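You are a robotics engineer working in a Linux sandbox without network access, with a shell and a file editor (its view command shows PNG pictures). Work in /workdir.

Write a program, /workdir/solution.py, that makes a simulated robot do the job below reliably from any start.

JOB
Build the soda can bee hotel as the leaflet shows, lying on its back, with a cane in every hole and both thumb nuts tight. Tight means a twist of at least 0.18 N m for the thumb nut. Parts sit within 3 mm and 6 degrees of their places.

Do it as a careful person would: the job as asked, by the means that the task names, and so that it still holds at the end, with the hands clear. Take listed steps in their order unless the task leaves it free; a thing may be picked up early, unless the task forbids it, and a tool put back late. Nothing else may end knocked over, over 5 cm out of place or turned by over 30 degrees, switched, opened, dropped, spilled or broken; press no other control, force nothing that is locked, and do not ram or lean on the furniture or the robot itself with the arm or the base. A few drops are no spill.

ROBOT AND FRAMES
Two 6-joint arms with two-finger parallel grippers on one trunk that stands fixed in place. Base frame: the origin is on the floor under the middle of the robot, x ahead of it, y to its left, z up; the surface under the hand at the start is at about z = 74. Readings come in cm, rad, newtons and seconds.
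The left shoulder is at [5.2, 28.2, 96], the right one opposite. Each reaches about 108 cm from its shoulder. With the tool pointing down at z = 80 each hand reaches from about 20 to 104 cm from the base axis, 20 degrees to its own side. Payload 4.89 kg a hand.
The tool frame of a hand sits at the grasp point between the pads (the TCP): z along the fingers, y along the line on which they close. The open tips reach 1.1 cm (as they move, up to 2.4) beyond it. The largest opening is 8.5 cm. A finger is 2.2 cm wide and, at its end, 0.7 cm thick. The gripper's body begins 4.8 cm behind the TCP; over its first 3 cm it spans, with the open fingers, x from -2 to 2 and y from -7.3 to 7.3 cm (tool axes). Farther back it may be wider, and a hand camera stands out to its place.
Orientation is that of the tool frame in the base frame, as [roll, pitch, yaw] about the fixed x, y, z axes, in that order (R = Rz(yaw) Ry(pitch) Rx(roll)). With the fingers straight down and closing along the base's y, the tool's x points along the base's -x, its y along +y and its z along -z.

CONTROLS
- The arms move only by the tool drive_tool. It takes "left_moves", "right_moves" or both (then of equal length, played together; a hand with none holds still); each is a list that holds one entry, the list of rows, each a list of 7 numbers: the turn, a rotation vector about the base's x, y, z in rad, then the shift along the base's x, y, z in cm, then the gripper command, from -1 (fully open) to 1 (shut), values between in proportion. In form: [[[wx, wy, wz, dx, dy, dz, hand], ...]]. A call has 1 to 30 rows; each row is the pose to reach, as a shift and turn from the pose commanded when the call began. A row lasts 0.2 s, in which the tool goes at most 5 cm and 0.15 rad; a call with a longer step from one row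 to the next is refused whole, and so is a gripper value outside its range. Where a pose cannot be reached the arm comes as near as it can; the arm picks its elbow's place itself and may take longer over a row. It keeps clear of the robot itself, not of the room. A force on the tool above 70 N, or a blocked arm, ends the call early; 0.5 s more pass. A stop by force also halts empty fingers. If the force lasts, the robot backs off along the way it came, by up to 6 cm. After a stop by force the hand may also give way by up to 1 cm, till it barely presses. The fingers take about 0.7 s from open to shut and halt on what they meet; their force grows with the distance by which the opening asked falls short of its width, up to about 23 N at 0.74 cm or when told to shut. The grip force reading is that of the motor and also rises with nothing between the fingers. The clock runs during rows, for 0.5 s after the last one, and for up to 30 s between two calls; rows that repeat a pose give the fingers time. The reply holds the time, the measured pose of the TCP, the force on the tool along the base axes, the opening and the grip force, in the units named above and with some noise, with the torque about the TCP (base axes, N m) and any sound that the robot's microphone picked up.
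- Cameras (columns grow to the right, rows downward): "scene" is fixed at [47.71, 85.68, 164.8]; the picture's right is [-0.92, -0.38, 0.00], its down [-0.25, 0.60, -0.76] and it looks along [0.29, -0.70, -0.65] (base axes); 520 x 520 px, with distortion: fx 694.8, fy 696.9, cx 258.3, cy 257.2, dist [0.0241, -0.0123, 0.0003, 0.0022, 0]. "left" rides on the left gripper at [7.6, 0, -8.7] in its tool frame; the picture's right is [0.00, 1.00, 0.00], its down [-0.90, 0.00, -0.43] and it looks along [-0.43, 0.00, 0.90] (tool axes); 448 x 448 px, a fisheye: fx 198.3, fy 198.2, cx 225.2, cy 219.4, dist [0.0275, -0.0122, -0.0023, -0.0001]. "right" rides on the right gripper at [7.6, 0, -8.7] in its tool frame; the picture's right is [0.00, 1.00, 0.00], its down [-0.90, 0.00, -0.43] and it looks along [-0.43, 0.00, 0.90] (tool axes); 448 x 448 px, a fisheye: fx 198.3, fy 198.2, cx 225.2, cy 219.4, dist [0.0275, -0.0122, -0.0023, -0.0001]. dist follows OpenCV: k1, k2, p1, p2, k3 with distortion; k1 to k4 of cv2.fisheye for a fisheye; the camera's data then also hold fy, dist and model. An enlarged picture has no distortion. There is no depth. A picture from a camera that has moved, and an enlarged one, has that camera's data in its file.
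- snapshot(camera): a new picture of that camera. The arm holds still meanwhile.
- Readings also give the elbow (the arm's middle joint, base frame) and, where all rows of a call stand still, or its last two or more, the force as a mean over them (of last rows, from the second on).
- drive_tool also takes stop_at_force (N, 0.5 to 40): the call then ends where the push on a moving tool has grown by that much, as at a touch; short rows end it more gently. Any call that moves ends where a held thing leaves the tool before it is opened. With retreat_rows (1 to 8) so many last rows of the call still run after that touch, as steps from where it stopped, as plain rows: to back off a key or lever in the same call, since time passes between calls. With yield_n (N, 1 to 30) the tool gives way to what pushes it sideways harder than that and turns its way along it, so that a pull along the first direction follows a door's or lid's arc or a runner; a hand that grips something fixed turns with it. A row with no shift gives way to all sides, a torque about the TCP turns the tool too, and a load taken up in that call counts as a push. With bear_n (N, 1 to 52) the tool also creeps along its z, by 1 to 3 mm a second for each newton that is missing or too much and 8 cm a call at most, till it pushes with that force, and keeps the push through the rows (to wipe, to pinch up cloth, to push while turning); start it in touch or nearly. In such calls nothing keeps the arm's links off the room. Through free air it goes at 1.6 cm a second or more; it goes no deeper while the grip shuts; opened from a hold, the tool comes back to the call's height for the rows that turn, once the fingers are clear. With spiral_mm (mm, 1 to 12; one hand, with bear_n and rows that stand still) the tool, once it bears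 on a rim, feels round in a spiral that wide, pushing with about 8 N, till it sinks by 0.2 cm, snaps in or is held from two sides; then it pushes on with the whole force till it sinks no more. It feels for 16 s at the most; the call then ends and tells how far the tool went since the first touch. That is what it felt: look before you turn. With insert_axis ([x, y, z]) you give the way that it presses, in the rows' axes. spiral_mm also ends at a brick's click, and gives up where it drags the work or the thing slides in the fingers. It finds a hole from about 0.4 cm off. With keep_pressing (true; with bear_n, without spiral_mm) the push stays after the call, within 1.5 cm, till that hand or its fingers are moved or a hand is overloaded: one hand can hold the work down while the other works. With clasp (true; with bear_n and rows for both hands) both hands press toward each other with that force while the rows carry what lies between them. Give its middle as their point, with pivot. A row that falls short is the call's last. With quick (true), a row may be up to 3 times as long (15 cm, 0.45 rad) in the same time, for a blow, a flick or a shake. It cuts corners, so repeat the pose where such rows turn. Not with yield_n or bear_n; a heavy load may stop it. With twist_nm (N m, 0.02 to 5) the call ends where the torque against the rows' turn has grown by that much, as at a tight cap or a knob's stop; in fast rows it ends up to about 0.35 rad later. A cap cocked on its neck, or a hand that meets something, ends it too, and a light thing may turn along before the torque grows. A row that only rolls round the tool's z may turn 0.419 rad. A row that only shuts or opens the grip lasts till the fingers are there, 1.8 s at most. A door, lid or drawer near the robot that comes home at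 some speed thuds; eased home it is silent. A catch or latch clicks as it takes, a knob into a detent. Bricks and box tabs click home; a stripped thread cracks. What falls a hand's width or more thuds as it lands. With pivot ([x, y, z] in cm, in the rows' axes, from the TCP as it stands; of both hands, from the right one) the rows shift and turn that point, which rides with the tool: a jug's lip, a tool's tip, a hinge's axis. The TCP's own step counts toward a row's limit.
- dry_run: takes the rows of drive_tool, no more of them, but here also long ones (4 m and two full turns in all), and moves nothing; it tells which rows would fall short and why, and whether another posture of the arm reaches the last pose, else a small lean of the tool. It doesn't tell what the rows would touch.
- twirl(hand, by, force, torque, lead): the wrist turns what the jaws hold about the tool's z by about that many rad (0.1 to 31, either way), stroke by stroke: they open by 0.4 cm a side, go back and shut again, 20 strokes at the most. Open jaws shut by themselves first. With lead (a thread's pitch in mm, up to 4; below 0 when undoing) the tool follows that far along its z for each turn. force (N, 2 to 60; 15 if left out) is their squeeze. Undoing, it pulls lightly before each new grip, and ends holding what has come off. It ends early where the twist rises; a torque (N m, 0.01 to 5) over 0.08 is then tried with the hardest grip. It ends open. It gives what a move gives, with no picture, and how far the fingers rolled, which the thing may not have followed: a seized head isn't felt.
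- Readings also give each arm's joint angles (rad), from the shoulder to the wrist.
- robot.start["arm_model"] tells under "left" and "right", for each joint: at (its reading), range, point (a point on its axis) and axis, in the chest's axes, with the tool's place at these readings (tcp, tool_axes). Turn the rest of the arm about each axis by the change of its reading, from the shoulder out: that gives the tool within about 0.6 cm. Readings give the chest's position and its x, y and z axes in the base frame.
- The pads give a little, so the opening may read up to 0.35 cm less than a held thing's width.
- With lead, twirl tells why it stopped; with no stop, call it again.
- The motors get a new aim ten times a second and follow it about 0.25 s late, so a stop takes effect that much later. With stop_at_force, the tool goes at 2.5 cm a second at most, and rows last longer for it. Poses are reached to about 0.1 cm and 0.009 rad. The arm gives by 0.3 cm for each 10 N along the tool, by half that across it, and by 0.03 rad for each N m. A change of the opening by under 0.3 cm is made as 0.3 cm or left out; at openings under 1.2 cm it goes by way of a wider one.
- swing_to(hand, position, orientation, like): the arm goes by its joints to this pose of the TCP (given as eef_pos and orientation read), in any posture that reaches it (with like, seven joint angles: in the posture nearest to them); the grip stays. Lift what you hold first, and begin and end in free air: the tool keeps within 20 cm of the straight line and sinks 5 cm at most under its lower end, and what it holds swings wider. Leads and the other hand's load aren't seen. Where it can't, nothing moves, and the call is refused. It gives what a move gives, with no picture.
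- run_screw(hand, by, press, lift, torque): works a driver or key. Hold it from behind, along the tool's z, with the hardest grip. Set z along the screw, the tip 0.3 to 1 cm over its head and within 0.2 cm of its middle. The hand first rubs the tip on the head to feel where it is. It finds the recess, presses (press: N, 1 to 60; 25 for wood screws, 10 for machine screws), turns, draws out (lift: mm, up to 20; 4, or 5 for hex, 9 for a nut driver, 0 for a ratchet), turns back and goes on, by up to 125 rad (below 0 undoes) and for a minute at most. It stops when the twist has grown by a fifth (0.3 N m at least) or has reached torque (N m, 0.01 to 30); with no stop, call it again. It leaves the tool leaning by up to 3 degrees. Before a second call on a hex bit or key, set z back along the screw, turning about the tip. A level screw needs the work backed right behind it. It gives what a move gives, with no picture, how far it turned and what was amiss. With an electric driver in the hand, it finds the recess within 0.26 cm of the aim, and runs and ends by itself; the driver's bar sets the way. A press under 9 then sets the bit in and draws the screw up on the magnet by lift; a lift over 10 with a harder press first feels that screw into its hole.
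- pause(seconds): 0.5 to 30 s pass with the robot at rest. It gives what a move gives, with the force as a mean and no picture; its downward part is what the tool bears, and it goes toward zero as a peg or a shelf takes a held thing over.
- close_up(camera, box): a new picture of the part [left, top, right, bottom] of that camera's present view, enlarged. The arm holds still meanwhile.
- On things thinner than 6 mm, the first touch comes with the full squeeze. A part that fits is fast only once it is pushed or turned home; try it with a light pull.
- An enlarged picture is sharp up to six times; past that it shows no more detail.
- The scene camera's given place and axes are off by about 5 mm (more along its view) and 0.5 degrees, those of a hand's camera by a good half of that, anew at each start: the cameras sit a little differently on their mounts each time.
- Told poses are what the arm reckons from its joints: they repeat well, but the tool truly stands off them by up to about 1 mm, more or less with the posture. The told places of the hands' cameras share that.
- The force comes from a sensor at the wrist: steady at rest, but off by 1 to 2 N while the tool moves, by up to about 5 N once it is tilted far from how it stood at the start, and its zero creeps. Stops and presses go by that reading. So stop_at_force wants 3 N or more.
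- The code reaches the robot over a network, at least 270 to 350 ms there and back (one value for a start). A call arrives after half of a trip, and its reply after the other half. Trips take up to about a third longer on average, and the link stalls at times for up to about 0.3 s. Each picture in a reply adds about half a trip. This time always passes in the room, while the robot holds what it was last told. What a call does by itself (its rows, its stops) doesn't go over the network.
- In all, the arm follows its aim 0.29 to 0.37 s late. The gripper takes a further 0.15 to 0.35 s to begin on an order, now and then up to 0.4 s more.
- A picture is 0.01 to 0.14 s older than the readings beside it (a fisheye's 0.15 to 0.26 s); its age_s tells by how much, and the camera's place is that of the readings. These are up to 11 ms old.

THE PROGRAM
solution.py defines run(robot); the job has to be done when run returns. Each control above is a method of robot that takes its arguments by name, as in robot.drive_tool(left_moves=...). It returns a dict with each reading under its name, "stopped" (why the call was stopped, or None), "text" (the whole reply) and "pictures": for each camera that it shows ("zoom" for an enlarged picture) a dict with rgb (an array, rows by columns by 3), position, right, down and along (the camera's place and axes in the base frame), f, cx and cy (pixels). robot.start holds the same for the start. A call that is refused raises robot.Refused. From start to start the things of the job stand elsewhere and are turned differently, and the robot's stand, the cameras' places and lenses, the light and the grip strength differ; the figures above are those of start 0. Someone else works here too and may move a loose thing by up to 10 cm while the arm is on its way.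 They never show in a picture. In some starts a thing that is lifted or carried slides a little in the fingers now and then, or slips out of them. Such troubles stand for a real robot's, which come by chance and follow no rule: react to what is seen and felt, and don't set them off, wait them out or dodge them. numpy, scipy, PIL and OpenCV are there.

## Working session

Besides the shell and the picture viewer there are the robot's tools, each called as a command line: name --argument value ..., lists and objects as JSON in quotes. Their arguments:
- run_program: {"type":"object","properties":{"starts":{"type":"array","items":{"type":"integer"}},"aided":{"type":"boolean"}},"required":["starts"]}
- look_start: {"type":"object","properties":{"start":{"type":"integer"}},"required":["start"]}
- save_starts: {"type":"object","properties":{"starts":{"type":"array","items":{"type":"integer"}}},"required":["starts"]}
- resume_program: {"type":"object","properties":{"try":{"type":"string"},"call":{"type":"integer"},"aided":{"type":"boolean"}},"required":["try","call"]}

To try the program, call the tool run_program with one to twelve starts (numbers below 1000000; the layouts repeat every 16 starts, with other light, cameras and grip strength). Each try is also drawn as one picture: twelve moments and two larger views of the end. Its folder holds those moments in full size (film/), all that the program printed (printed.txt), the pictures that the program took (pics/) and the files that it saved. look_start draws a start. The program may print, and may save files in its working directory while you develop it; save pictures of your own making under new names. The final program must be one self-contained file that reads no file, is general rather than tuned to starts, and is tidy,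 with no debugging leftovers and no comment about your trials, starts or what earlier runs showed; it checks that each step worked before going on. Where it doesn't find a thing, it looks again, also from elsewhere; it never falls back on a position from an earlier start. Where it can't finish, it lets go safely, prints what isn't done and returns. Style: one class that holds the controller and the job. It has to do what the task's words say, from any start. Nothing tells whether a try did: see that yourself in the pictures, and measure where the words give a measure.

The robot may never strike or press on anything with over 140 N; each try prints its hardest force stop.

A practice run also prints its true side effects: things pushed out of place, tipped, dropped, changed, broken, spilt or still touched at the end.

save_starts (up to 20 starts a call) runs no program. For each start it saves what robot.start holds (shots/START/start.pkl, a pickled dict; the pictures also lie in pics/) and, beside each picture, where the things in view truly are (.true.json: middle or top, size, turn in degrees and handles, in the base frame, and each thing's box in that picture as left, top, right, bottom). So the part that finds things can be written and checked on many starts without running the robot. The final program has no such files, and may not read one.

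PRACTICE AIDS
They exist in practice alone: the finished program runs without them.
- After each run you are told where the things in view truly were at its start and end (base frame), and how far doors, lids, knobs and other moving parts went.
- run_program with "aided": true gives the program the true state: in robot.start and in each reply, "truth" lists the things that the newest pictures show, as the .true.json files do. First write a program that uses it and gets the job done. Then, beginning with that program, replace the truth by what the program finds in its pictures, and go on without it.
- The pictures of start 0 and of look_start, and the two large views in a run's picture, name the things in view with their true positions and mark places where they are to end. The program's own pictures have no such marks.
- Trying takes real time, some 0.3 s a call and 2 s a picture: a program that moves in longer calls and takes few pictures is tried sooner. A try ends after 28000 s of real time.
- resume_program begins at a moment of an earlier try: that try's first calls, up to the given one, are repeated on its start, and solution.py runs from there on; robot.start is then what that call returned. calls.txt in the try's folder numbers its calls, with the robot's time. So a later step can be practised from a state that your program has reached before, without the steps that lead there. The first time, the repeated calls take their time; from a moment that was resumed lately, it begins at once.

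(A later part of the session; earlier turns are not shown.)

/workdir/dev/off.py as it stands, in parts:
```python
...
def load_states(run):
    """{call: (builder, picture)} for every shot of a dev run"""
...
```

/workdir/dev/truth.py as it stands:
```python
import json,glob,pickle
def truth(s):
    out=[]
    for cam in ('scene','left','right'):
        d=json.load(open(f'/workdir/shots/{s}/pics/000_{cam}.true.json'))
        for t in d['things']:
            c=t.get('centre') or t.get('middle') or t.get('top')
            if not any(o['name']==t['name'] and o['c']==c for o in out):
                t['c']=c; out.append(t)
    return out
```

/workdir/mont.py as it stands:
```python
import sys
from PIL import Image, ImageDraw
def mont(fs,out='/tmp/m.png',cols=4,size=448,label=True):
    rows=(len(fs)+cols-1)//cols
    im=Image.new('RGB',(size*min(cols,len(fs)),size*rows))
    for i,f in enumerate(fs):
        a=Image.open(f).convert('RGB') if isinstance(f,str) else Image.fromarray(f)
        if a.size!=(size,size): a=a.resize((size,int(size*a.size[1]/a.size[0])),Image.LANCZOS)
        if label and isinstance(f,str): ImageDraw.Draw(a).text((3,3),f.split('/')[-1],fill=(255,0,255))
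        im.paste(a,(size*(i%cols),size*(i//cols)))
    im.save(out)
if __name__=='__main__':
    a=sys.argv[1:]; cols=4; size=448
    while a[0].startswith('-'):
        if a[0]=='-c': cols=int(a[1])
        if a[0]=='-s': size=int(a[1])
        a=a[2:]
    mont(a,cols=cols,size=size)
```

run_program --starts '[0,1,2,3,4,5]' --aided true

```text
start 0: the program ran to its end; ended at 635 s after 298 calls; force stops 0; side effects: none; picture: runs/024_start0/film.png
truly, at the start (base frame, cm): back board middle [80.1, 1.0, 80.2], turned 110.0 degrees; lined can sleeve middle [64.8, 26.3, 78.2], turned 141.0 degrees; drilled face plate middle [70.4, -22.8, 74.6], turned -89.0 degrees; roof board middle [87.3, -22.7, 79.9], turned -69.0 degrees; roof board middle [92.0, -20.9, 79.9], turned -69.0 degrees; bamboo cane middle [78.8, 28.4, 79.7], turned -105.0 degrees; bamboo cane middle [77.9, 25.0, 79.7], turned -105.0 degrees; bamboo cane middle [77.0, 21.6, 79.7], turned -105.0 degrees; bamboo cane middle [76.0, 18.3, 79.7], turned -105.0 degrees; bamboo cane middle [82.2, 25.6, 79.7], turned -105.0 degrees; bamboo cane middle [81.3, 22.2, 79.7], turned -105.0 degrees; bamboo cane middle [80.4, 18.9, 79.7], turned -105.0 degrees; thumb nut middle [79.7, -30.9, 74.7], turned -84.0 degrees; thumb nut middle [62.7, -1.6, 74.7], turned 56.0 degrees; address label middle [69.5, -41.5, 81.5], turned -90.0 degrees; cane holder middle [79.4, 22.8, 75.5], turned -105.0 degrees
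truly, at the end (base frame, cm): back board middle [80.1, 1.0, 80.2], turned 110.0 degrees; lined can sleeve middle [83.9, 2.3, 79.7], turned 101.0 degrees; drilled face plate middle [83.9, 2.3, 84.6], turned -70.0 degrees; roof board middle [87.3, -22.7, 79.9], turned -69.0 degrees; roof board middle [92.0, -20.9, 79.9], turned -69.0 degrees; bamboo cane middle [83.9, 2.3, 81.1], turned 20.0 degrees; bamboo cane middle [83.4, 3.9, 81.1], turned -137.0 degrees; bamboo cane middle [82.2, 2.6, 81.1], turned -171.0 degrees; bamboo cane middle [76.0, 18.3, 79.7], turned -105.0 degrees; bamboo cane middle [82.2, 25.7, 79.7], turned -105.0 degrees; bamboo cane middle [81.3, 22.2, 79.7], turned -105.0 degrees; bamboo cane middle [80.4, 18.9, 79.7], turned -105.0 degrees; thumb nut middle [79.7, -30.9, 74.7], turned -84.0 degrees; thumb nut middle [62.7, -1.6, 74.7], turned 56.0 degrees; address label middle [69.5, -41.5, 81.5], turned -90.0 degrees; label feeder middle [72.1, -41.5, 77.7], turned -90.0 degrees
TROUBLE 103 the cane has slipped out
the cane has slipped out
TROUBLE 165 the cane has slipped out
the cane has slipped out
TROUBLE 256 the cane has slipped out
the cane has slipped out
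the bee hotel is built
done 5 cpu 55

start 1: the program ran to its end; ended at 909 s after 417 calls; force stops 0; side effects: none; picture: runs/024_start1/film.png
truly, at the start (base frame, cm): back board middle [89.7, -2.8, 80.2], turned -94.0 degrees; lined can sleeve middle [71.5, -0.7, 78.2], turned -75.0 degrees; drilled face plate middle [73.4, -14.2, 74.6], turned 79.0 degrees; roof board middle [87.7, -26.4, 79.9], turned -77.0 degrees; roof board middle [92.5, -25.2, 79.9], turned -77.0 degrees; bamboo cane middle [77.8, 21.2, 79.7], turned -72.0 degrees; bamboo cane middle [78.9, 17.9, 79.7], turned -72.0 degrees; bamboo cane middle [80.0, 14.5, 79.7], turned -72.0 degrees; bamboo cane middle [81.1, 11.2, 79.7], turned -72.0 degrees; bamboo cane middle [82.2, 20.8, 79.7], turned -72.0 degrees; bamboo cane middle [83.3, 17.5, 79.7], turned -72.0 degrees; bamboo cane middle [84.4, 14.1, 79.7], turned -72.0 degrees; thumb nut middle [68.8, -26.7, 74.7], turned 85.0 degrees; thumb nut middle [77.1, -27.3, 74.7], turned -156.0 degrees; cane holder middle [81.4, 16.8, 75.5], turned -72.0 degrees; address label middle [74.5, -46.5, 81.5], turned -90.0 degrees
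truly, at the end (base frame, cm): back board middle [85.6, -1.8, 80.2], turned -94.0 degrees; lined can sleeve middle [81.5, -1.5, 79.7], turned -34.0 degrees; drilled face plate middle [81.6, -1.4, 84.6], turned 86.0 degrees; roof board middle [87.7, -26.4, 79.9], turned -77.0 degrees; roof board middle [92.5, -25.2, 79.9], turned -77.0 degrees; bamboo cane middle [81.7, -1.4, 81.1], turned 69.0 degrees; bamboo cane middle [79.4, 11.3, 82.2], turned -52.0 degrees; bamboo cane middle [80.3, 12.9, 82.2], turned -79.0 degrees; bamboo cane middle [81.1, 11.2, 79.7], turned -72.0 degrees; bamboo cane middle [82.2, 20.8, 79.7], turned -72.0 degrees; bamboo cane middle [83.3, 17.5, 79.7], turned -72.0 degrees; bamboo cane middle [84.4, 14.1, 79.7], turned -72.0 degrees; thumb nut middle [68.8, -26.7, 74.7], turned 85.0 degrees; thumb nut middle [77.1, -27.3, 74.7], turned -156.0 degrees; address label middle [74.5, -46.5, 81.5], turned -90.0 degrees; cane holder middle [81.4, 16.8, 75.5], turned -72.0 degrees
TROUBLE 84 the face plate is not where it was
the face plate is not where it was
TROUBLE 159 the cane has slipped out
the cane has slipped out
TROUBLE 217 the cane has slipped out
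the cane has slipped out
TROUBLE 299 cannot find the cane
cannot find the cane
TROUBLE 387 cannot find the cane
cannot find the cane
TROUBLE 403 the cane has slipped out
the cane has slipped out
IndexError: index 2 is out of bounds for axis 1 with size 1
done 4 cpu 84

start 2: the program ran to its end; ended at 747 s after 352 calls; force stops 0; side effects: none; picture: runs/024_start2/film.png
truly, at the start (base frame, cm): back board middle [83.0, 1.8, 80.2], turned 3.0 degrees; lined can sleeve middle [70.2, 22.7, 78.2], turned 162.0 degrees; drilled face plate middle [64.2, 6.5, 74.6], turned 100.0 degrees; roof board middle [83.5, -16.0, 79.9], turned -93.0 degrees; roof board middle [88.5, -16.3, 79.9], turned -93.0 degrees; bamboo cane middle [84.8, 26.2, 79.7], turned -90.0 degrees; bamboo cane middle [84.8, 22.7, 79.7], turned -90.0 degrees; bamboo cane middle [84.8, 19.2, 79.7], turned -90.0 degrees; bamboo cane middle [84.7, 15.7, 79.7], turned -90.0 degrees; bamboo cane middle [88.8, 24.5, 79.7], turned -90.0 degrees; bamboo cane middle [88.8, 21.0, 79.7], turned -90.0 degrees; bamboo cane middle [88.7, 17.5, 79.7], turned -90.0 degrees; thumb nut middle [66.5, -15.6, 74.7], turned 60.0 degrees; thumb nut middle [75.0, -16.8, 74.7], turned 69.0 degrees; address label middle [69.5, -41.5, 81.5], turned -90.0 degrees; label feeder middle [72.1, -41.5, 77.7], turned -90.0 degrees
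truly, at the end (base frame, cm): back board middle [81.2, 2.8, 80.2], turned 4.0 degrees; lined can sleeve middle [81.4, -1.3, 79.7], turned 144.0 degrees; drilled face plate middle [81.5, -1.3, 84.6], turned -176.0 degrees; roof board middle [83.5, -16.0, 79.9], turned -93.0 degrees; roof board middle [88.5, -16.3, 79.9], turned -93.0 degrees; bamboo cane middle [81.7, -1.3, 81.1], turned 52.0 degrees; bamboo cane middle [89.6, 11.6, 74.6], turned -76.0 degrees; bamboo cane middle [82.3, 0.3, 81.1], turned -139.0 degrees; bamboo cane middle [84.7, 15.7, 79.7], turned -90.0 degrees; bamboo cane middle [88.8, 24.5, 79.7], turned -90.0 degrees; bamboo cane middle [88.8, 21.0, 79.7], turned -90.0 degrees; bamboo cane middle [88.7, 17.5, 79.7], turned -90.0 degrees; thumb nut middle [66.5, -15.6, 74.7], turned 60.0 degrees; thumb nut middle [75.0, -16.8, 74.7], turned 69.0 degrees; address label middle [69.5, -41.5, 81.5], turned -90.0 degrees; label feeder middle [72.1, -41.5, 77.7], turned -90.0 degrees
TROUBLE 46 the can sleeve has slipped out
the can sleeve has slipped out
TROUBLE 137 the cane has slipped out
the cane has slipped out
TROUBLE 205 the cane has slipped out
the cane has slipped out
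TROUBLE 262 the cane is not where it was
the cane is not where it was
TROUBLE 288 the cane is not where it was
the cane is not where it was
TROUBLE 306 the cane has slipped out
the cane has slipped out
the bee hotel is built
done 5 cpu 71

start 3: the program ran to its end; ended at 598 s after 301 calls; force stops 0; side effects: none; picture: runs/024_start3/film.png
truly, at the start (base frame, cm): back board middle [83.1, 1.7, 80.2], turned -79.0 degrees; lined can sleeve middle [68.3, 26.2, 78.2], turned 101.0 degrees; drilled face plate middle [77.5, -18.2, 74.6], turned -86.0 degrees; roof board middle [87.4, -22.3, 79.9], turned -105.0 degrees; roof board middle [92.3, -23.5, 79.9], turned -105.0 degrees; bamboo cane middle [78.9, 27.4, 79.7], turned -109.0 degrees; bamboo cane middle [77.7, 24.1, 79.7], turned -109.0 degrees; bamboo cane middle [76.6, 20.7, 79.7], turned -109.0 degrees; bamboo cane middle [75.5, 17.4, 79.7], turned -109.0 degrees; bamboo cane middle [82.1, 24.4, 79.7], turned -109.0 degrees; bamboo cane middle [80.9, 21.1, 79.7], turned -109.0 degrees; bamboo cane middle [79.8, 17.8, 79.7], turned -109.0 degrees; thumb nut middle [70.4, -13.5, 74.7], turned -23.0 degrees; thumb nut middle [79.9, -30.9, 74.7], turned -28.0 degrees; address label middle [74.5, -41.5, 81.5], turned -90.0 degrees; label feeder middle [77.1, -41.5, 77.7], turned -90.0 degrees
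truly, at the end (base frame, cm): back board middle [83.1, 1.7, 80.2], turned -79.0 degrees; lined can sleeve middle [79.1, 0.9, 79.7], turned 53.0 degrees; drilled face plate middle [79.2, 0.8, 84.6], turned -79.0 degrees; roof board middle [87.4, -22.3, 79.9], turned -105.0 degrees; roof board middle [92.3, -23.5, 79.9], turned -105.0 degrees; bamboo cane middle [89.7, -9.7, 74.6], turned 52.0 degrees; bamboo cane middle [70.7, 12.8, 74.7], turned -63.0 degrees; bamboo cane middle [76.6, 20.7, 79.7], turned -109.0 degrees; bamboo cane middle [75.5, 17.4, 79.7], turned -109.0 degrees; bamboo cane middle [82.1, 24.4, 79.7], turned -109.0 degrees; bamboo cane middle [80.9, 21.1, 79.7], turned -109.0 degrees; bamboo cane middle [79.8, 17.8, 79.7], turned -109.0 degrees; thumb nut middle [70.4, -13.5, 74.7], turned -23.0 degrees; thumb nut middle [79.9, -30.9, 74.7], turned -28.0 degrees; address label middle [74.5, -41.5, 81.5], turned -90.0 degrees; cane holder middle [79.1, 21.8, 75.5], turned -109.0 degrees
TROUBLE 110 the cane has slipped out
the cane has slipped out
TROUBLE 201 the cane does not go in
the cane does not go in
TROUBLE 266 the cane does not go in
the cane does not go in
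TROUBLE 287 the cane has slipped out
the cane has slipped out
IndexError: index 2 is out of bounds for axis 1 with size 1
done 3 cpu 39

start 4: the program ran to its end; ended at 608 s after 312 calls; force stops 0; side effects: none; picture: runs/024_start4/film.png
truly, at the start (base frame, cm): back board middle [84.9, -5.1, 80.2], turned -89.0 degrees; lined can sleeve middle [70.7, 15.7, 78.2], turned -9.0 degrees; drilled face plate middle [73.0, -22.3, 74.6], turned 137.0 degrees; roof board middle [84.5, -25.7, 79.9], turned -95.0 degrees; roof board middle [89.5, -26.1, 79.9], turned -95.0 degrees; bamboo cane middle [79.3, 21.3, 79.7], turned -88.0 degrees; bamboo cane middle [79.5, 17.8, 79.7], turned -88.0 degrees; bamboo cane middle [79.6, 14.3, 79.7], turned -88.0 degrees; bamboo cane middle [79.8, 10.8, 79.7], turned -88.0 degrees; bamboo cane middle [83.4, 19.7, 79.7], turned -88.0 degrees; bamboo cane middle [83.5, 16.2, 79.7], turned -88.0 degrees; bamboo cane middle [83.7, 12.7, 79.7], turned -88.0 degrees; thumb nut middle [67.3, 0.9, 74.7], turned 101.0 degrees; thumb nut middle [62.8, -30.3, 74.7], turned -75.0 degrees; address label middle [69.5, -46.5, 81.5], turned -90.0 degrees; cane holder middle [81.5, 16.1, 75.5], turned -88.0 degrees
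truly, at the end (base frame, cm): back board middle [83.0, -4.1, 80.2], turned -89.0 degrees; lined can sleeve middle [78.9, -4.3, 79.7], turned 22.0 degrees; drilled face plate middle [79.0, -4.1, 84.6], turned 91.0 degrees; roof board middle [84.5, -25.7, 79.9], turned -95.0 degrees; roof board middle [89.5, -26.1, 79.9], turned -95.0 degrees; bamboo cane middle [79.0, -4.2, 81.1], turned 109.0 degrees; bamboo cane middle [79.1, -5.9, 81.1], turned -105.0 degrees; bamboo cane middle [80.4, -4.8, 81.1], turned -71.0 degrees; bamboo cane middle [79.8, 10.8, 79.7], turned -88.0 degrees; bamboo cane middle [83.4, 19.7, 79.7], turned -88.0 degrees; bamboo cane middle [83.5, 16.2, 79.7], turned -88.0 degrees; bamboo cane middle [83.7, 12.7, 79.7], turned -88.0 degrees; thumb nut middle [67.3, 0.9, 74.7], turned 101.0 degrees; thumb nut middle [62.8, -30.3, 74.7], turned -75.0 degrees; address label middle [69.5, -46.5, 81.5], turned -90.0 degrees; label feeder middle [72.1, -46.5, 77.7], turned -90.0 degrees
TROUBLE 130 the cane has slipped out
the cane has slipped out
TROUBLE 192 the way to the cane's seat is blocked
the way to the cane's seat is blocked
TROUBLE 252 the way to the cane's seat is blocked
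the way to the cane's seat is blocked
TROUBLE 280 the way to the cane is blocked
the way to the cane is blocked
TROUBLE 309 the way to the cane is blocked
the way to the cane is blocked
the bee hotel is built
done 5 cpu 55

start 5: the program ran to its end; ended at 916 s after 404 calls; force stops 0; side effects: hotel cane1 on the floor; picture: runs/024_start5/film.png
truly, at the start (base frame, cm): back board middle [84.6, -3.9, 80.2], turned -96.0 degrees; lined can sleeve middle [70.7, 12.3, 78.2], turned -60.0 degrees; drilled face plate middle [68.7, -27.3, 74.6], turned -24.0 degrees; roof board middle [82.1, -25.4, 79.9], turned -77.0 degrees; roof board middle [86.9, -24.2, 79.9], turned -77.0 degrees; bamboo cane middle [83.6, 23.0, 79.7], turned -79.0 degrees; bamboo cane middle [84.3, 19.6, 79.7], turned -79.0 degrees; bamboo cane middle [85.0, 16.1, 79.7], turned -79.0 degrees; bamboo cane middle [85.7, 12.7, 79.7], turned -79.0 degrees; bamboo cane middle [87.9, 22.1, 79.7], turned -79.0 degrees; bamboo cane middle [88.6, 18.6, 79.7], turned -79.0 degrees; bamboo cane middle [89.3, 15.2, 79.7], turned -79.0 degrees; thumb nut middle [64.2, -11.9, 74.7], turned 145.0 degrees; thumb nut middle [63.3, -4.2, 74.7], turned -25.0 degrees; address label middle [69.5, -46.5, 81.5], turned -90.0 degrees; cane holder middle [86.6, 18.2, 75.5], turned -79.0 degrees
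truly, at the end (base frame, cm): back board middle [84.6, -3.9, 80.2], turned -96.0 degrees; lined can sleeve middle [80.7, -3.4, 79.7], turned -37.0 degrees; drilled face plate middle [80.7, -3.4, 84.6], turned 84.0 degrees; roof board middle [82.1, -25.4, 79.9], turned -77.0 degrees; roof board middle [86.9, -24.2, 79.9], turned -77.0 degrees; bamboo cane middle [80.8, -3.5, 81.1], turned -36.0 degrees; bamboo cane middle [71.9, 35.9, 0.7], turned -44.0 degrees; bamboo cane middle [87.5, -12.8, 76.5], turned -134.0 degrees; bamboo cane middle [85.7, 12.7, 79.7], turned -79.0 degrees; bamboo cane middle [88.0, 22.1, 79.7], turned -78.0 degrees; bamboo cane middle [88.6, 18.6, 79.7], turned -79.0 degrees; bamboo cane middle [89.3, 15.2, 79.7], turned -79.0 degrees; thumb nut middle [64.2, -11.9, 74.7], turned 145.0 degrees; thumb nut middle [63.3, -4.2, 74.7], turned -25.0 degrees; address label middle [69.5, -46.5, 81.5], turned -90.0 degrees; label feeder middle [72.1, -46.5, 77.7], turned -90.0 degrees
TROUBLE 110 the cane has slipped out
the cane has slipped out
TROUBLE 166 the cane has slipped out
the cane has slipped out
TROUBLE 270 cannot find the cane
cannot find the cane
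TROUBLE 374 cannot find the cane
cannot find the cane
TROUBLE 390 the cane has slipped out
the cane has slipped out
IndexError: index 2 is out of bounds for axis 1 with size 1
done 4 cpu 78
```

```bash
cd /workdir; cat runs/024_start3/error.txt | tail -12; cat > dev/rec.sh <<'E'
#!/bin/bash
# rec.sh run-prefix : condensed recovery log
for r in /workdir/runs/$1*; do echo "== $(basename $r)"; grep -E "DROP|RESULT|TROUBLE|find_again|plan .* flip" $r/log.txt | awk '/DROP/{on=1} on{print} /RESULT/{on=0}' | sed -E 's/^ *[0-9.]+ //; s/ +/ /g' | cut -c1-${2:-140}; done
E
chmod +x dev/rec.sh; dev/rec.sh 024
```

```text
    self.search(thing, pictures)
    ~~~~~~~~~~~^^^^^^^^^^^^^^^^^
  File "solution.py", line 1463, in _search
    _S.quiet=1; r=_search(b,thing,*a,**k); _S.quiet=0; _log(b,'search',thing.kind,r,_f(thing.local[:3,3],1),_true(b,thing)); return r
                  ~~~~~~~^^^^^^^^^^^^^^^^
  File "solution.py", line 766, in search
    for likeness, thing.local in self.candidates(thing, pictures, 6):
                                 ~~~~~~~~~~~~~~~^^^^^^^^^^^^^^^^^^^^
  File "solution.py", line 740, in candidates
    levels = np.round(points[:, 2] * 2) / 2
                      ~~~~~~^^^^^^
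IndexError: index 2 is out of bounds for axis 1 with size 1
== 024_start0
c99 DROP cane [82.2 10.2 99.2]
c103 !! TROUBLE set_in the cane has slipped out
c123 find_again True None at[92.5 27.0 74.7] axis[-0.88 0.48 0.01] err[-0.08 -0.09 -0.03] tilt90
c123 plan cane left cost 17.7 lean 34 at[-1.8 0.0 10.1] flip False toolz[0.72 -0.39 -0.57]
c150 RESULT cane ok 1
c161 DROP cane [79.5 16.8 99.4]
c165 !! TROUBLE set_in the cane has slipped out
c199 find_again False None at[0.0 0.0 -68.8] axis[0.00 0.00 1.00] err[-76.00 -18.30 -148.50] tilt0
c219 find_again True None at[78.3 20.6 82.2] axis[0.00 0.00 1.00] err[-0.12 -0.07 -0.03] tilt0
c219 plan cane left cost 1.2 lean 29 at[0.9 0.2 11.4] flip False toolz[0.38 -0.29 -0.88]
c240 RESULT cane ok 1
c252 DROP cane [81.5 2.2 99.3]
c256 !! TROUBLE set_in the cane has slipped out
c276 find_again True None at[65.7 -24.1 74.6] axis[-0.59 0.81 -0.01] err[-0.10 0.02 -0.06] tilt90
c276 plan cane right cost 2.4 lean 57 at[-2.2 0.0 9.7] flip False toolz[0.32 -0.44 -0.84]
c297 RESULT cane ok 1
== 024_start1
c155 DROP cane [80.9 2.4 99.2]
c159 !! TROUBLE set_in the cane has slipped out
c179 find_again True None at[69.6 6.6 74.7] axis[0.94 0.33 -0.00] err[-0.01 -0.06 -0.04] tilt90
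c179 plan cane left cost 2.7 lean 57 at[-2.2 0.0 9.7] flip True toolz[0.51 0.18 -0.84]
c202 RESULT cane ok 1
c213 DROP cane [79.7 7.2 99.5]
c217 !! TROUBLE set_in the cane has slipped out
c252 find_again False None at[0.0 0.0 -68.8] axis[0.00 0.00 1.00] err[-80.00 -14.50 -148.50] tilt0
c272 find_again False None at[0.0 0.0 -68.8] axis[0.00 0.00 1.00] err[-80.00 -14.50 -148.50] tilt0
c299 find_again False None at[0.0 0.0 -68.8] axis[0.00 0.00 1.00] err[-80.00 -14.50 -148.50] tilt0
c299 !! TROUBLE recover cannot find the cane
c326 find_again False None at[0.0 0.0 -68.8] axis[0.00 0.00 1.00] err[-80.00 -14.50 -148.50] tilt0
c353 find_again False None at[0.0 0.0 -68.8] axis[0.00 0.00 1.00] err[-80.00 -14.50 -148.50] tilt0
c387 find_again False None at[0.0 0.0 -68.8] axis[0.00 0.00 1.00] err[-80.00 -14.50 -148.50] tilt0
c387 !! TROUBLE recover cannot find the cane
c387 RESULT cane FAILED 3
c399 DROP cane [81.4 4.8 99.4]
c403 !! TROUBLE set_in the cane has slipped out
== 024_start2
c133 DROP cane [83.6 8.7 99.3]
c137 !! TROUBLE set_in the cane has slipped out
c157 find_again True None at[76.6 14.0 74.7] axis[-0.93 -0.38 0.00] err[-0.00 -0.01 0.03] tilt90
c157 plan cane left cost 2.8 lean 57 at[-2.2 0.0 9.7] flip False toolz[0.50 0.20 -0.84]
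c180 RESULT cane ok 1
c201 DROP cane [82.8 5.1 99.4]
c205 !! TROUBLE set_in the cane has slipped out
c239 find_again False None at[0.0 0.0 -68.8] axis[0.00 0.00 1.00] err[-89.60 -11.60 -143.40] tilt90
c258 find_again True None at[89.6 11.6 74.7] axis[0.97 0.24 -0.00] err[-0.06 0.03 0.12] tilt90
c258 plan cane left cost 30.0 lean 69 at[-2.2 0.0 7.4] flip True toolz[0.35 0.09 -0.93]
c262 !! TROUBLE take the cane is not where it was
c285 find_again True None at[89.6 11.6 74.7] axis[0.97 0.24 -0.01] err[-0.09 0.03 0.11] tilt90
c285 plan cane right cost 29.5 lean -46 at[-2.1 0.0 10.0] flip True toolz[0.67 0.16 -0.72]
c288 !! TROUBLE take the cane is not where it was
c288 RESULT cane FAILED 3
c302 DROP cane [84.2 18.7 99.3]
c306 !! TROUBLE set_in the cane has slipped out
c326 find_again True None at[84.8 19.2 79.7] axis[0.00 0.00 1.00] err[-0.01 0.04 -0.03] tilt0
c326 plan cane left cost 1.2 lean 23 at[-0.6 -0.4 11.4] flip False toolz[0.20 -0.34 -0.92]
c351 RESULT cane ok 1
== 024_start3
c106 DROP cane [79.1 0.9 99.2]
c110 !! TROUBLE set_in the cane has slipped out
c131 find_again True None at[89.6 -9.6 74.7] axis[-0.78 0.63 0.01] err[0.01 0.05 -0.03] tilt90
c131 plan cane right cost 3.9 lean 69 at[-2.2 0.0 5.4] flip False toolz[0.28 -0.22 -0.93]
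c201 !! TROUBLE set_in the cane does not go in
c266 !! TROUBLE set_in the cane does not go in
c266 RESULT cane FAILED 3
c283 DROP cane [79.2 4.7 99.3]
c287 !! TROUBLE set_in the cane has slipped out
== 024_start4
c126 DROP cane [80.4 -1.2 99.2]
c130 !! TROUBLE set_in the cane has slipped out
c150 find_again True None at[82.1 2.4 76.2] axis[-0.67 0.74 0.01] err[-0.03 -0.13 0.08] tilt90
c150 plan cane right cost 5.4 lean 69 at[-2.2 0.0 7.4] flip False toolz[0.24 -0.26 -0.93]
c176 RESULT cane ok 1
c190 DROP cane [80.3 -7.5 99.3]
c192 !! TROUBLE set_in the way to the cane's seat is blocked
c212 find_again True face plate at[81.1 -6.9 81.2] axis[0.00 -0.00 1.00] err[-0.09 -0.07 0.01] tilt0
c212 plan cane right cost 9.1 lean 29 at[0.9 -0.0 11.4] flip False toolz[-0.01 0.48 -0.88]
c225 RESULT cane ok 1
c250 DROP cane [80.2 -4.7 99.2]
c252 !! TROUBLE set_in the way to the cane's seat is blocked
c273 find_again True face plate at[80.4 -4.9 81.2] axis[-0.00 -0.00 1.00] err[0.02 -0.12 0.03] tilt3
c273 plan cane right cost 14.2 lean 6 at[0.0 -0.2 11.3] flip False toolz[0.10 0.03 -1.00]
c280 !! TROUBLE take the way to the cane is blocked
c302 find_again True face plate at[80.5 -5.0 81.2] axis[0.00 -0.00 1.00] err[0.05 -0.17 0.02] tilt3
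c302 plan cane right cost 14.2 lean 6 at[0.0 -0.2 11.3] flip False toolz[0.10 0.03 -1.00]
c309 !! TROUBLE take the way to the cane is blocked
c309 RESULT cane FAILED 3
== 024_start5
c106 DROP cane [83.0 19.3 99.2]
c110 !! TROUBLE set_in the cane has slipped out
c130 find_again True None at[83.5 23.0 79.8] axis[0.00 0.00 1.00] err[-0.09 -0.02 0.03] tilt0
c130 plan cane left cost 0.7 lean 6 at[-0.2 -0.1 11.3] flip False toolz[0.07 -0.08 -1.00]
c151 RESULT cane ok 1
c162 DROP cane [83.7 19.4 99.4]
c166 !! TROUBLE set_in the cane has slipped out
c201 find_again False None at[0.0 0.0 -68.8] axis[0.00 0.00 1.00] err[-71.90 -35.90 -69.50] tilt90
c236 find_again False None at[0.0 0.0 -68.8] axis[0.00 0.00 1.00] err[-71.90 -35.90 -69.50] tilt90
c270 find_again False None at[0.0 0.0 -68.8] axis[0.00 0.00 1.00] err[-71.90 -35.90 -69.50] tilt90
c270 !! TROUBLE recover cannot find the cane
c305 find_again False None at[0.0 0.0 -68.8] axis[0.00 0.00 1.00] err[-71.90 -35.90 -69.50] tilt90
c340 find_again False None at[0.0 0.0 -68.8] axis[0.00 0.00 1.00] err[-71.90 -35.90 -69.50] tilt90
c374 find_again False None at[0.0 0.0 -68.8] axis[0.00 0.00 1.00] err[-71.90 -35.90 -69.50] tilt90
c374 !! TROUBLE recover cannot find the cane
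c374 RESULT cane FAILED 3
c386 DROP cane [81.3 -4.1 99.5]
c390 !! TROUBLE set_in the cane has slipped out
```

```bash
cd /workdir; f(){ awk -v a=$2 -v b=$3 '{c=substr($2,2)+0} c>=a&&c<=b' runs/$1/log.txt | sed -E 's/^ *[0-9.]+ //; s/ +/ /g' | cut -c1-150; }; f 024_start3 123 165 | grep -v "back board\|face plate\|rack\|holder\|thumb"; echo; f 024_start0 178 219 | grep -v "back board\|face plate\|rack\|holder\|thumb"; echo;  f 024_start1 229 252 | grep -v "back board\|face plate\|rack\|holder\|thumb"; echo; f 024_start2 217 262 | grep -v "back board\|face plate\|rack\|holder\|thumb"
```

```text
c124 fit cane 0.50 d[-0.17 -0.00 -0.15] r[0.1 -1.8 -0.0] err[-10.53 10.63 6.17] tilt90 p 112 113 115
c124 fit cane 0.21 d[0.22 -0.02 -0.02] r[1.3 -1.0 0.0] err[1.44 3.26 -0.13] tilt0 p 112 113 115
c124 fit cane 0.87 d[0.01 0.12 -0.19] r[-0.5 0.2 -1.9] err[-0.01 -0.07 0.04] tilt90 p 112 113 115
c124 fit cane 0.48 d[-0.51 -0.02 -0.31] r[0.8 -1.3 -0.3] err[4.79 8.58 10.09] tilt90 p 112 113 115
c124 fit cane 0.67 d[-0.31 0.47 -0.30] r[3.4 -0.1 1.0] err[5.89 7.44 10.46] tilt90 p 112 113 115
c124 inspect 
c131 fit cane 0.94 d[0.02 0.12 -0.07] r[-3.1 -3.9 -0.5] err[0.01 0.05 -0.04] tilt90 p 126 128 130
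c131 fit cane 0.94 d[-0.00 0.00 0.00] r[-0.0 -0.0 -0.0] err[0.01 0.05 -0.04] tilt90 p 126 128 130
c131 fit cane 0.72 d[-0.01 0.13 -0.04] r[-2.4 -3.0 -0.2] err[0.05 -0.00 0.00] tilt90 p 126 128 130
c131 fit cane 0.94 d[-0.04 0.05 -0.03] r[-0.7 -0.8 -0.3] err[0.01 0.05 -0.03] tilt90 p 126 128 130
c131 misfit cane 32.85
c131 find_again True None at[89.6 -9.6 74.7] axis[-0.78 0.63 0.01] err[0.01 0.05 -0.03] tilt90
c131 fit_part == cane
c131 plan cane right cost 3.9 lean 69 at[-2.2 0.0 5.4] flip False toolz[0.28 -0.22 -0.93]
c131 take 
c133 fit cane 0.91 d[0.01 0.01 -0.05] r[-0.4 -0.6 0.0] err[0.02 0.05 -0.08] tilt90 p 132
c134 move r at[89.46 -9.55 78.51] F[-0.6 -0.7 0.4] Mz0.05 gap2.55 q6 -2.20 off[-0.03 -0.01 0.01] 0.2deg 
c135 fit cane 0.93 d[0.08 -0.06 0.10] r[0.1 0.1 -0.1] err[0.10 -0.01 0.01] tilt90 p 134
c136 move r at[89.57 -9.63 76.93] F[-0.9 -0.8 0.5] Mz0.08 gap2.55 q6 -2.20 off[0.00 -0.03 -0.02] 0.5deg 
c137 jaws 0.1 r at[89.57 -9.63 76.94] F[-0.7 -0.6 0.5] Mz0.06 gap1.27 q6 -2.20 f39.4
c139 fit cane held 0.76 d[-0.07 -0.01 -0.01] r[-0.3 0.1 -0.1] err[-0.01 -0.05 0.05] tilt90 p 138
c139 fit cane held 0.60 d[-0.09 0.00 0.31] r[3.3 4.5 -0.1] err[-0.03 -0.04 0.37] tilt90 p 138
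c139 set_in 
c142 fit cane held 0.92 d[0.01 0.06 0.06] r[-0.3 0.4 0.1] err[-0.04 0.05 0.05] tilt1 p 140 141
c142 fit cane held 0.95 d[0.18 0.22 0.03] r[2.2 -2.4 0.2] err[0.13 0.22 0.02] tilt1 p 140 141
c143 move r at[77.80 -0.61 92.07] F[1.0 -0.2 -3.3] Mz0.09 gap1.27 q6 -0.18 off[0.04 -0.05 0.01] 0.1deg 
c145 fit cane held 0.88 d[0.01 0.06 0.06] r[-0.3 0.4 0.0] err[-0.01 0.01 0.01] tilt1 p 143 144
c145 fit cane held 0.94 d[0.18 0.23 0.03] r[2.2 -2.5 0.1] err[0.16 0.18 -0.02] tilt1 p 143 144
c148 fit cane held 0.85 d[0.01 0.06 0.06] r[-0.4 0.3 -0.2] err[-0.06 -0.01 -0.00] tilt1 p 146 147
c148 fit cane held 0.91 d[0.16 0.20 0.04] r[1.9 -2.1 0.0] err[0.09 0.13 -0.03] tilt1 p 146 147
c150 move r at[77.75 -0.46 90.46] F[1.1 0.4 -1.9] Mz0.06 gap1.25 q6 -0.18 off[-0.04 0.05 0.70] 0.3deg stopped in row 17 (right hand): the force on the
c151 fit cane held 0.91 d[-0.02 0.03 0.01] r[-0.2 0.1 -0.2] err[-0.09 0.04 -0.04] tilt1 p 150
c151 fit cane held 0.89 d[-0.01 0.04 0.01] r[-0.1 -0.0 -0.2] err[-0.08 0.05 -0.04] tilt1 p 150
c154 fit cane held 0.84 d[0.01 0.06 0.05] r[-0.4 0.3 -0.4] err[0.03 0.01 0.01] tilt0 p 152 153
c154 fit cane held 0.92 d[0.18 0.22 0.02] r[2.1 -2.4 -0.0] err[0.19 0.17 -0.02] tilt0 p 152 153
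c157 fit cane held 0.87 d[0.01 0.07 0.05] r[-0.4 0.2 -0.4] err[-0.06 0.07 -0.01] tilt0 p 155 156
c157 fit cane held 0.96 d[0.19 0.23 0.01] r[2.3 -2.7 -0.1] err[0.11 0.23 -0.05] tilt0 p 155 156
c161 move r at[77.68 -0.69 90.47] F[1.2 0.2 -3.3] Mz0.08 gap1.25 q6 -0.22 off[0.02 0.01 0.48] 0.1deg stopped in row 17 (right hand): the force on the 
c162 fit cane held 0.96 d[-0.00 -0.00 0.04] r[-0.1 0.1 -0.0] err[0.10 0.14 -0.05] tilt2 p 161
c162 fit cane held 0.88 d[0.00 0.00 0.14] r[-1.5 1.6 -0.1] err[0.10 0.14 0.05] tilt2 p 161
c165 fit cane held 0.93 d[-0.00 -0.01 -0.00] r[0.2 -0.2 -0.0] err[0.07 0.16 -0.07] tilt2 p 163 164
c165 fit cane held 0.94 d[-0.00 -0.01 -0.00] r[0.3 -0.3 -0.0] err[0.07 0.17 -0.07] tilt2 p 163 164

c179 fit cane 0.55 d[-0.21 -0.04 -0.11] r[0.7 -2.3 0.0] err[-0.85 1.52 -0.13] tilt180 p 167 168 170
c179 fit cane 0.38 d[-0.06 0.10 -0.25] r[-2.2 -1.6 0.0] err[0.75 3.47 -0.28] tilt0 p 167 168 170
c179 fit cane 0.54 d[-0.52 -0.29 -0.61] r[4.1 -2.0 1.3] err[9.25 -0.35 4.21] tilt180 p 167 168 170
c179 fit cane 0.47 d[-0.76 0.07 -0.67] r[-0.9 2.1 -1.6] err[10.91 2.76 2.67] tilt180 p 167 168 170
c179 fit cane 0.48 d[-0.76 0.44 -0.65] r[-0.9 -6.0 2.7] err[10.76 2.92 2.78] tilt180 p 167 168 170
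c179 inspect 
c185 fit cane 0.38 d[0.15 -0.00 -0.31] r[1.6 2.3 0.1] err[-0.71 1.51 -0.44] tilt180 p 180 182 184
c185 fit cane 0.40 d[0.00 0.01 -0.01] r[0.1 0.1 0.0] err[-0.71 1.53 -0.45] tilt180 p 180 182 184
c185 fit cane 0.53 d[0.22 0.01 -0.39] r[1.8 1.3 0.1] err[-0.64 1.53 -0.42] tilt180 p 180 182 184
c185 fit cane 0.55 d[0.01 0.01 -0.01] r[0.1 0.1 0.0] err[-0.63 1.54 -0.44] tilt180 p 180 182 184
c185 inspect 
c192 fit cane 0.24 d[-0.01 -0.15 0.17] r[5.4 -0.2 3.9] err[10.75 2.76 2.94] tilt180 p 187 189 191
c192 fit cane 0.29 d[-0.02 0.09 -0.04] r[0.9 0.5 0.5] err[10.73 2.85 2.90] tilt180 p 187 189 191
c192 fit cane 0.31 d[0.06 -0.09 0.08] r[3.2 -1.9 3.4] err[10.87 2.79 2.78] tilt180 p 187 189 191
c192 fit cane 0.30 d[0.00 0.01 0.01] r[0.4 -0.3 0.4] err[10.87 2.80 2.80] tilt180 p 187 189 191
c192 inspect 
c199 fit cane 0.29 d[0.13 0.11 0.07] r[-1.9 3.5 1.5] err[9.38 -0.24 4.28] tilt180 p 194 196 198
c199 fit cane 0.30 d[-0.00 -0.04 -0.03] r[-0.0 0.4 0.3] err[9.38 -0.28 4.24] tilt180 p 194 196 198
c199 fit cane 0.34 d[0.20 0.15 -0.05] r[-0.2 3.4 2.5] err[9.41 -0.25 4.23] tilt180 p 194 196 198
c199 fit cane 0.33 d[0.01 -0.01 -0.01] r[0.0 0.0 0.0] err[9.42 -0.26 4.22] tilt180 p 194 196 198
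c199 find_again False None at[0.0 0.0 -68.8] axis[0.00 0.00 1.00] err[-76.00 -18.30 -148.50] tilt0
c199 survey 
c213 fit cane 0.43 d[-0.16 -0.06 -0.21] r[0.6 -1.7 0.0] err[-0.83 1.51 -0.22] tilt180 p 201 202 204
c213 fit cane 0.30 d[0.17 -0.08 0.15] r[0.9 3.7 0.0] err[0.97 3.29 0.12] tilt0 p 201 202 204
c213 fit cane 0.64 d[-0.03 0.70 -0.44] r[0.1 -5.9 3.3] err[13.94 3.57 1.44] tilt180 p 201 202 204
c213 fit cane 0.81 d[-0.01 -0.22 0.09] r[1.2 1.3 0.0] err[-0.14 -0.08 0.39] tilt0 p 201 202 204
c213 fit cane 0.71 d[0.24 0.22 0.12] r[1.7 -1.8 0.7] err[15.05 2.63 2.27] tilt180 p 201 202 204
c213 inspect 
c219 fit cane 0.88 d[0.03 0.01 -0.38] r[-0.1 -0.6 0.0] err[-0.12 -0.07 0.01] tilt0 p 214 216 218
c219 fit cane 0.89 d[0.00 -0.00 -0.00] r[0.0 0.0 0.0] err[-0.12 -0.07 0.00] tilt0 p 214 216 218
c219 fit cane 0.94 d[0.02 0.02 -0.32] r[-0.1 -0.7 0.0] err[-0.12 -0.07 -0.03] tilt0 p 214 216 218
c219 fit cane 0.93 d[-0.00 0.00 -0.00] r[-0.0 -0.0 0.0] err[-0.12 -0.07 -0.03] tilt0 p 214 216 218
c219 misfit cane 38.83
c219 find_again True None at[78.3 20.6 82.2] axis[0.00 0.00 1.00] err[-0.12 -0.07 -0.03] tilt0
c219 fit_part == cane
c219 plan cane left cost 1.2 lean 29 at[0.9 0.2 11.4] flip False toolz[0.38 -0.29 -0.88]
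c219 take 

c231 fit cane 0.47 d[-0.20 0.00 -0.12] r[-0.3 -2.0 -0.0] err[-0.57 -1.77 -0.12] tilt2 p 219 220 222
c231 fit cane 0.34 d[-0.14 -0.12 -0.02] r[1.5 -2.0 -0.0] err[-1.22 3.24 -0.10] tilt0 p 219 220 222
c231 fit cane 0.36 d[-0.55 -0.44 -0.19] r[-5.5 -0.1 3.1] err[6.83 -53.57 -3.16] tilt2 p 219 220 222
c231 fit cane 0.47 d[-0.32 -0.45 0.66] r[0.3 3.5 -6.4] err[0.08 -39.14 8.40] tilt2 p 219 220 222
c231 fit cane 0.46 d[-0.25 -0.78 0.33] r[-3.9 -3.2 -2.8] err[-5.24 -46.03 9.49] tilt2 p 219 220 222
c231 inspect 
c238 fit cane 0.34 d[0.22 0.09 -0.19] r[-2.2 1.8 -0.1] err[-0.35 -1.68 -0.31] tilt2 p 233 235 237
c238 fit cane 0.35 d[0.00 -0.01 -0.02] r[-0.0 0.0 -0.0] err[-0.35 -1.69 -0.33] tilt2 p 233 235 237
c238 fit cane 0.58 d[0.23 0.08 -0.22] r[-2.6 1.7 -0.1] err[-0.34 -1.69 -0.24] tilt2 p 233 235 237
c238 fit cane 0.55 d[-0.00 0.00 0.03] r[-0.1 -0.1 0.0] err[-0.34 -1.69 -0.21] tilt2 p 233 235 237
c238 inspect 
c245 fit cane 0.10 d[0.24 -0.00 0.43] r[0.1 1.9 -3.6] err[0.33 -39.14 8.83] tilt2 p 240 242 244
c245 fit cane 0.10 d[0.00 -0.00 0.00] r[0.0 0.0 -0.0] err[0.33 -39.15 8.83] tilt2 p 240 242 244
c245 fit cane 0.12 d[-0.06 -0.56 0.07] r[2.8 0.0 6.0] err[0.09 -39.77 8.43] tilt2 p 240 242 244
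c245 fit cane 0.14 d[-0.01 -0.01 -0.01] r[0.0 0.1 -0.1] err[0.08 -39.78 8.42] tilt2 p 240 242 244
c245 inspect 
c252 fit cane 0.22 d[0.52 0.08 -0.22] r[-2.2 -5.6 -0.3] err[-4.72 -45.95 9.26] tilt2 p 247 249 251
c252 fit cane 0.23 d[0.01 0.00 -0.00] r[-0.0 -0.1 -0.0] err[-4.71 -45.95 9.26] tilt2 p 247 249 251
c252 fit cane 0.21 d[-0.38 0.19 0.06] r[-2.3 -2.1 -1.6] err[-5.55 -45.86 9.48] tilt2 p 247 249 251
c252 fit cane 0.22 d[-0.03 0.00 -0.01] r[-0.2 -0.5 0.1] err[-5.58 -45.86 9.47] tilt2 p 247 249 251
c252 find_again False None at[0.0 0.0 -68.8] axis[0.00 0.00 1.00] err[-80.00 -14.50 -148.50] tilt0
c252 survey 

c219 fit cane 0.45 d[-0.22 -0.01 -0.10] r[-0.0 -2.3 -0.0] err[1.33 0.14 -0.21] tilt2 p 207 208 210
c219 fit cane 0.36 d[-0.08 0.07 0.02] r[-0.0 -0.4 0.0] err[0.04 3.60 -0.16] tilt0 p 207 208 210
c219 fit cane 0.54 d[0.43 0.64 -0.12] r[4.3 -1.4 0.6] err[12.72 0.76 4.08] tilt2 p 207 208 210
c219 fit cane 0.91 d[0.14 0.04 -0.37] r[0.8 -3.6 0.8] err[0.07 0.06 -0.23] tilt90 p 207 208 210
c219 fit cane 0.61 d[0.45 0.08 -0.15] r[-2.1 -5.5 1.7] err[14.36 1.23 2.50] tilt2 p 207 208 210
c219 inspect 
c225 fit cane 0.69 d[-0.13 -0.03 0.39] r[-0.3 1.2 0.5] err[-0.06 0.03 0.16] tilt90 p 220 222 224
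c225 fit cane 0.68 d[-0.00 -0.00 0.01] r[-0.0 0.0 -0.0] err[-0.06 0.03 0.17] tilt90 p 220 222 224
c225 fit cane 0.71 d[-0.22 -0.02 0.25] r[-0.2 0.9 0.5] err[-0.05 0.06 0.03] tilt90 p 220 222 224
c225 fit cane 0.71 d[-0.00 -0.00 0.00] r[0.0 -0.0 0.0] err[-0.05 0.06 0.03] tilt90 p 220 222 224
c225 inspect 
c232 fit cane 0.36 d[0.03 -0.09 -0.41] r[0.9 0.5 0.0] err[1.37 0.05 -0.62] tilt2 p 227 229 231
c232 fit cane 0.35 d[-0.00 -0.00 -0.00] r[-0.0 0.0 -0.0] err[1.36 0.05 -0.62] tilt2 p 227 229 231
c232 fit cane 0.47 d[0.00 0.27 0.43] r[-2.0 1.8 -0.1] err[1.33 0.41 0.33] tilt2 p 227 229 231
c232 fit cane 0.49 d[-0.01 0.01 0.01] r[0.1 0.1 -0.0] err[1.33 0.41 0.33] tilt2 p 227 229 231
c232 inspect 
c239 fit cane 0.29 d[-0.08 -0.03 -0.33] r[-2.1 -2.9 0.8] err[14.29 1.20 2.16] tilt2 p 234 236 238
c239 fit cane 0.31 d[0.06 -0.03 0.02] r[-0.1 -0.4 0.1] err[14.35 1.17 2.18] tilt2 p 234 236 238
c239 fit cane 0.36 d[0.29 -0.41 -0.13] r[1.2 1.5 -0.4] err[14.64 0.85 2.46] tilt2 p 234 236 238
c239 fit cane 0.34 d[-0.01 -0.01 -0.00] r[0.1 -0.1 0.0] err[14.64 0.85 2.46] tilt2 p 234 236 238
c239 find_again False None at[0.0 0.0 -68.8] axis[0.00 0.00 1.00] err[-89.60 -11.60 -143.40] tilt90
c239 survey 
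c252 fit cane 0.42 d[-0.16 0.01 -0.17] r[-0.0 -1.7 -0.0] err[1.38 0.18 -0.27] tilt2 p 240 241 243
c252 fit cane 0.35 d[-0.18 -0.20 0.21] r[3.0 -0.5 -0.0] err[-0.06 3.31 -0.00] tilt0 p 240 241 243
c252 fit cane 0.67 d[0.02 0.73 0.18] r[4.2 3.1 -0.0] err[15.31 1.16 1.36] tilt2 p 240 241 243
c252 fit cane 0.84 d[-0.31 -0.01 -0.23] r[0.3 -1.3 -1.0] err[0.05 0.03 -0.17] tilt90 p 240 241 243
c252 fit cane 0.52 d[-0.14 -0.70 0.31] r[6.2 -1.4 5.0] err[6.42 -3.83 4.69] tilt90 p 240 241 243
c252 inspect 
c258 fit cane 0.90 d[-0.10 -0.00 0.28] r[-0.2 1.0 0.6] err[-0.06 0.03 0.12] tilt90 p 253 255 257
c258 fit cane 0.89 d[0.00 0.00 0.00] r[-0.0 0.0 0.0] err[-0.05 0.03 0.12] tilt90 p 253 255 257
c258 fit cane 0.92 d[-0.01 0.02 0.29] r[-0.3 1.1 0.5] err[-0.06 0.03 0.12] tilt90 p 253 255 257
c258 fit cane 0.93 d[0.00 0.00 0.00] r[0.0 -0.0 -0.0] err[-0.06 0.03 0.12] tilt90 p 253 255 257
c258 misfit cane 31.67
c258 find_again True None at[89.6 11.6 74.7] axis[0.97 0.24 -0.00] err[-0.06 0.03 0.12] tilt90
c258 fit_part == cane
c258 plan cane left cost 30.0 lean 69 at[-2.2 0.0 7.4] flip True toolz[0.35 0.09 -0.93]
c258 take 
c261 fit cane 0.93 d[-0.03 -0.07 0.04] r[-0.0 0.2 0.1] err[0.01 -0.02 0.16] tilt90 p 260
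c262 move l at[87.56 11.13 81.18] F[1.0 -0.1 2.3] Mz0.03 gap2.59 q6 -2.67 off[0.03 0.06 2.54] 0.1deg stopped in row 21 (left hand): the force on the t
c262 !! TROUBLE take the cane is not where it was
c262 recover 
```

```bash
cd /workdir; f(){ awk -v a=$2 -v b=$3 '{c=substr($2,2)+0} c>=a&&c<=b' runs/$1/log.txt | sed -E 's/^ *[0-9.]+ //; s/ +/ /g' | cut -c1-150; }; f 024_start3 142 158 | grep "back board\|face plate"; echo; f 024_start4 160 172 | grep -v "^c16[01]" | head -20; cat > /tmp/a.py <<'E'
exec(open('/workdir/dev/off.py').read())
ims=[]
for run,ks in (('024_start3',[126,128,134,138,146,147,150]),('024_start1',[222]),('024_start2',[253,255,260]),('024_start0',[170])):
    st=load_states('/workdir/runs/'+run)
    for k in ks:
        b,q=st[k]; ims.append(cv2.imread(q.file)[...,::-1].copy())
mont.mont(ims,cols=4,size=448)
E
timeout 300 python3 /tmp/a.py
```

```text
c142 fit back board 0.84 d[0.09 -0.01 0.03] r[0.0 -0.0 0.0] err[0.09 -0.01 0.00] tilt0 p 140 141
c142 fit face plate 0.95 d[0.07 0.04 0.02] r[-0.0 -0.0 0.2] err[0.10 0.05 -0.01] tilt0 p 140 141
c145 fit back board 0.83 d[0.02 0.01 0.02] r[0.0 -0.0 -0.1] err[0.11 0.00 -0.01] tilt0 p 143 144
c145 fit face plate 0.80 d[0.03 0.02 0.02] r[-0.0 0.0 0.3] err[0.16 0.08 0.00] tilt0 p 143 144
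c148 fit back board 0.81 d[-0.01 -0.01 0.01] r[0.0 -0.0 0.0] err[0.10 -0.01 -0.02] tilt0 p 146 147
c148 fit face plate 0.81 d[0.00 0.02 0.01] r[-0.0 0.0 0.3] err[0.15 0.09 0.00] tilt0 p 146 147
c154 fit back board 0.81 d[-0.00 0.02 0.01] r[0.0 -0.0 -0.0] err[0.10 0.01 -0.02] tilt0 p 152 153
c154 fit face plate 0.80 d[-0.01 -0.03 -0.00] r[-0.0 0.0 0.1] err[0.14 0.07 -0.00] tilt0 p 152 153
c157 fit back board 0.80 d[0.02 0.00 0.02] r[-0.0 -0.0 0.0] err[0.12 0.01 -0.01] tilt0 p 155 156
c157 fit face plate 0.82 d[-0.00 0.01 0.01] r[-0.0 0.0 0.2] err[0.16 0.08 0.02] tilt0 p 155 156

c163 fit cane held 0.83 d[0.05 -0.10 -0.05] r[-0.3 -0.2 -0.8] err[-0.08 -0.06 -0.04] tilt179 p 161 162
c163 fit cane held 0.84 d[0.13 -0.10 -0.13] r[-0.2 -3.5 -0.6] err[0.00 -0.07 -0.12] tilt179 p 161 162
c163 fit back board 0.87 d[-0.03 0.05 -0.01] r[0.0 -0.0 -0.1] err[-0.09 -0.06 -0.04] tilt0 p 161 162
c163 fit face plate 0.83 d[0.06 0.01 0.01] r[0.0 -0.0 0.0] err[0.01 -0.07 -0.02] tilt0 p 161 162
c164 move r at[78.81 -4.99 94.17] F[0.8 3.7 1.8] Mz-0.54 gap1.24 q6 0.15 off[0.08 0.09 -0.04] 0.1deg 
c166 fit cane held 0.80 d[0.06 -0.09 -0.04] r[-0.3 -0.3 -0.8] err[-0.00 -0.04 -0.06] tilt179 p 164 165
c166 fit cane held 0.81 d[0.14 -0.10 -0.15] r[-0.0 -4.7 -0.3] err[0.09 -0.05 -0.17] tilt179 p 164 165
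c166 fit back board 0.87 d[-0.00 0.01 -0.00] r[0.0 0.0 0.1] err[-0.09 -0.04 -0.03] tilt0 p 164 165
c166 fit face plate 0.85 d[0.02 0.00 0.00] r[0.0 0.0 -0.2] err[0.02 -0.07 -0.01] tilt0 p 164 165
c169 fit cane held 0.82 d[0.04 -0.10 -0.04] r[-0.2 -0.2 -0.6] err[-0.07 -0.06 -0.07] tilt179 p 167 168
c169 fit cane held 0.74 d[-0.35 -0.11 -0.31] r[0.0 -1.5 0.0] err[-0.46 -0.07 -0.34] tilt179 p 167 168
c169 fit back board 0.83 d[0.00 -0.01 0.01] r[0.0 0.0 -0.1] err[-0.09 -0.05 -0.02] tilt0 p 167 168
c169 fit face plate 0.87 d[0.01 0.00 0.01] r[0.0 0.0 -0.0] err[0.03 -0.07 0.01] tilt0 p 167 168
c170 move r at[78.75 -5.09 91.97] F[0.9 3.8 2.7] Mz-0.54 gap1.24 q6 0.15 off[-0.03 -0.00 0.03] 0.0deg 
c171 move r at[78.79 -5.13 88.47] F[1.1 4.4 2.6] Mz-0.61 gap1.24 q6 0.14 off[0.02 -0.02 -0.07] 0.1deg 
c172 fit cane held 0.76 d[-0.00 -0.07 -0.03] r[-0.1 0.8 -0.3] err[-0.08 -0.07 -0.05] tilt179 p 171
c172 fit cane held 0.90 d[0.33 -0.08 0.02] r[-0.0 -2.9 -0.2] err[0.25 -0.07 -0.00] tilt179 p 171
```

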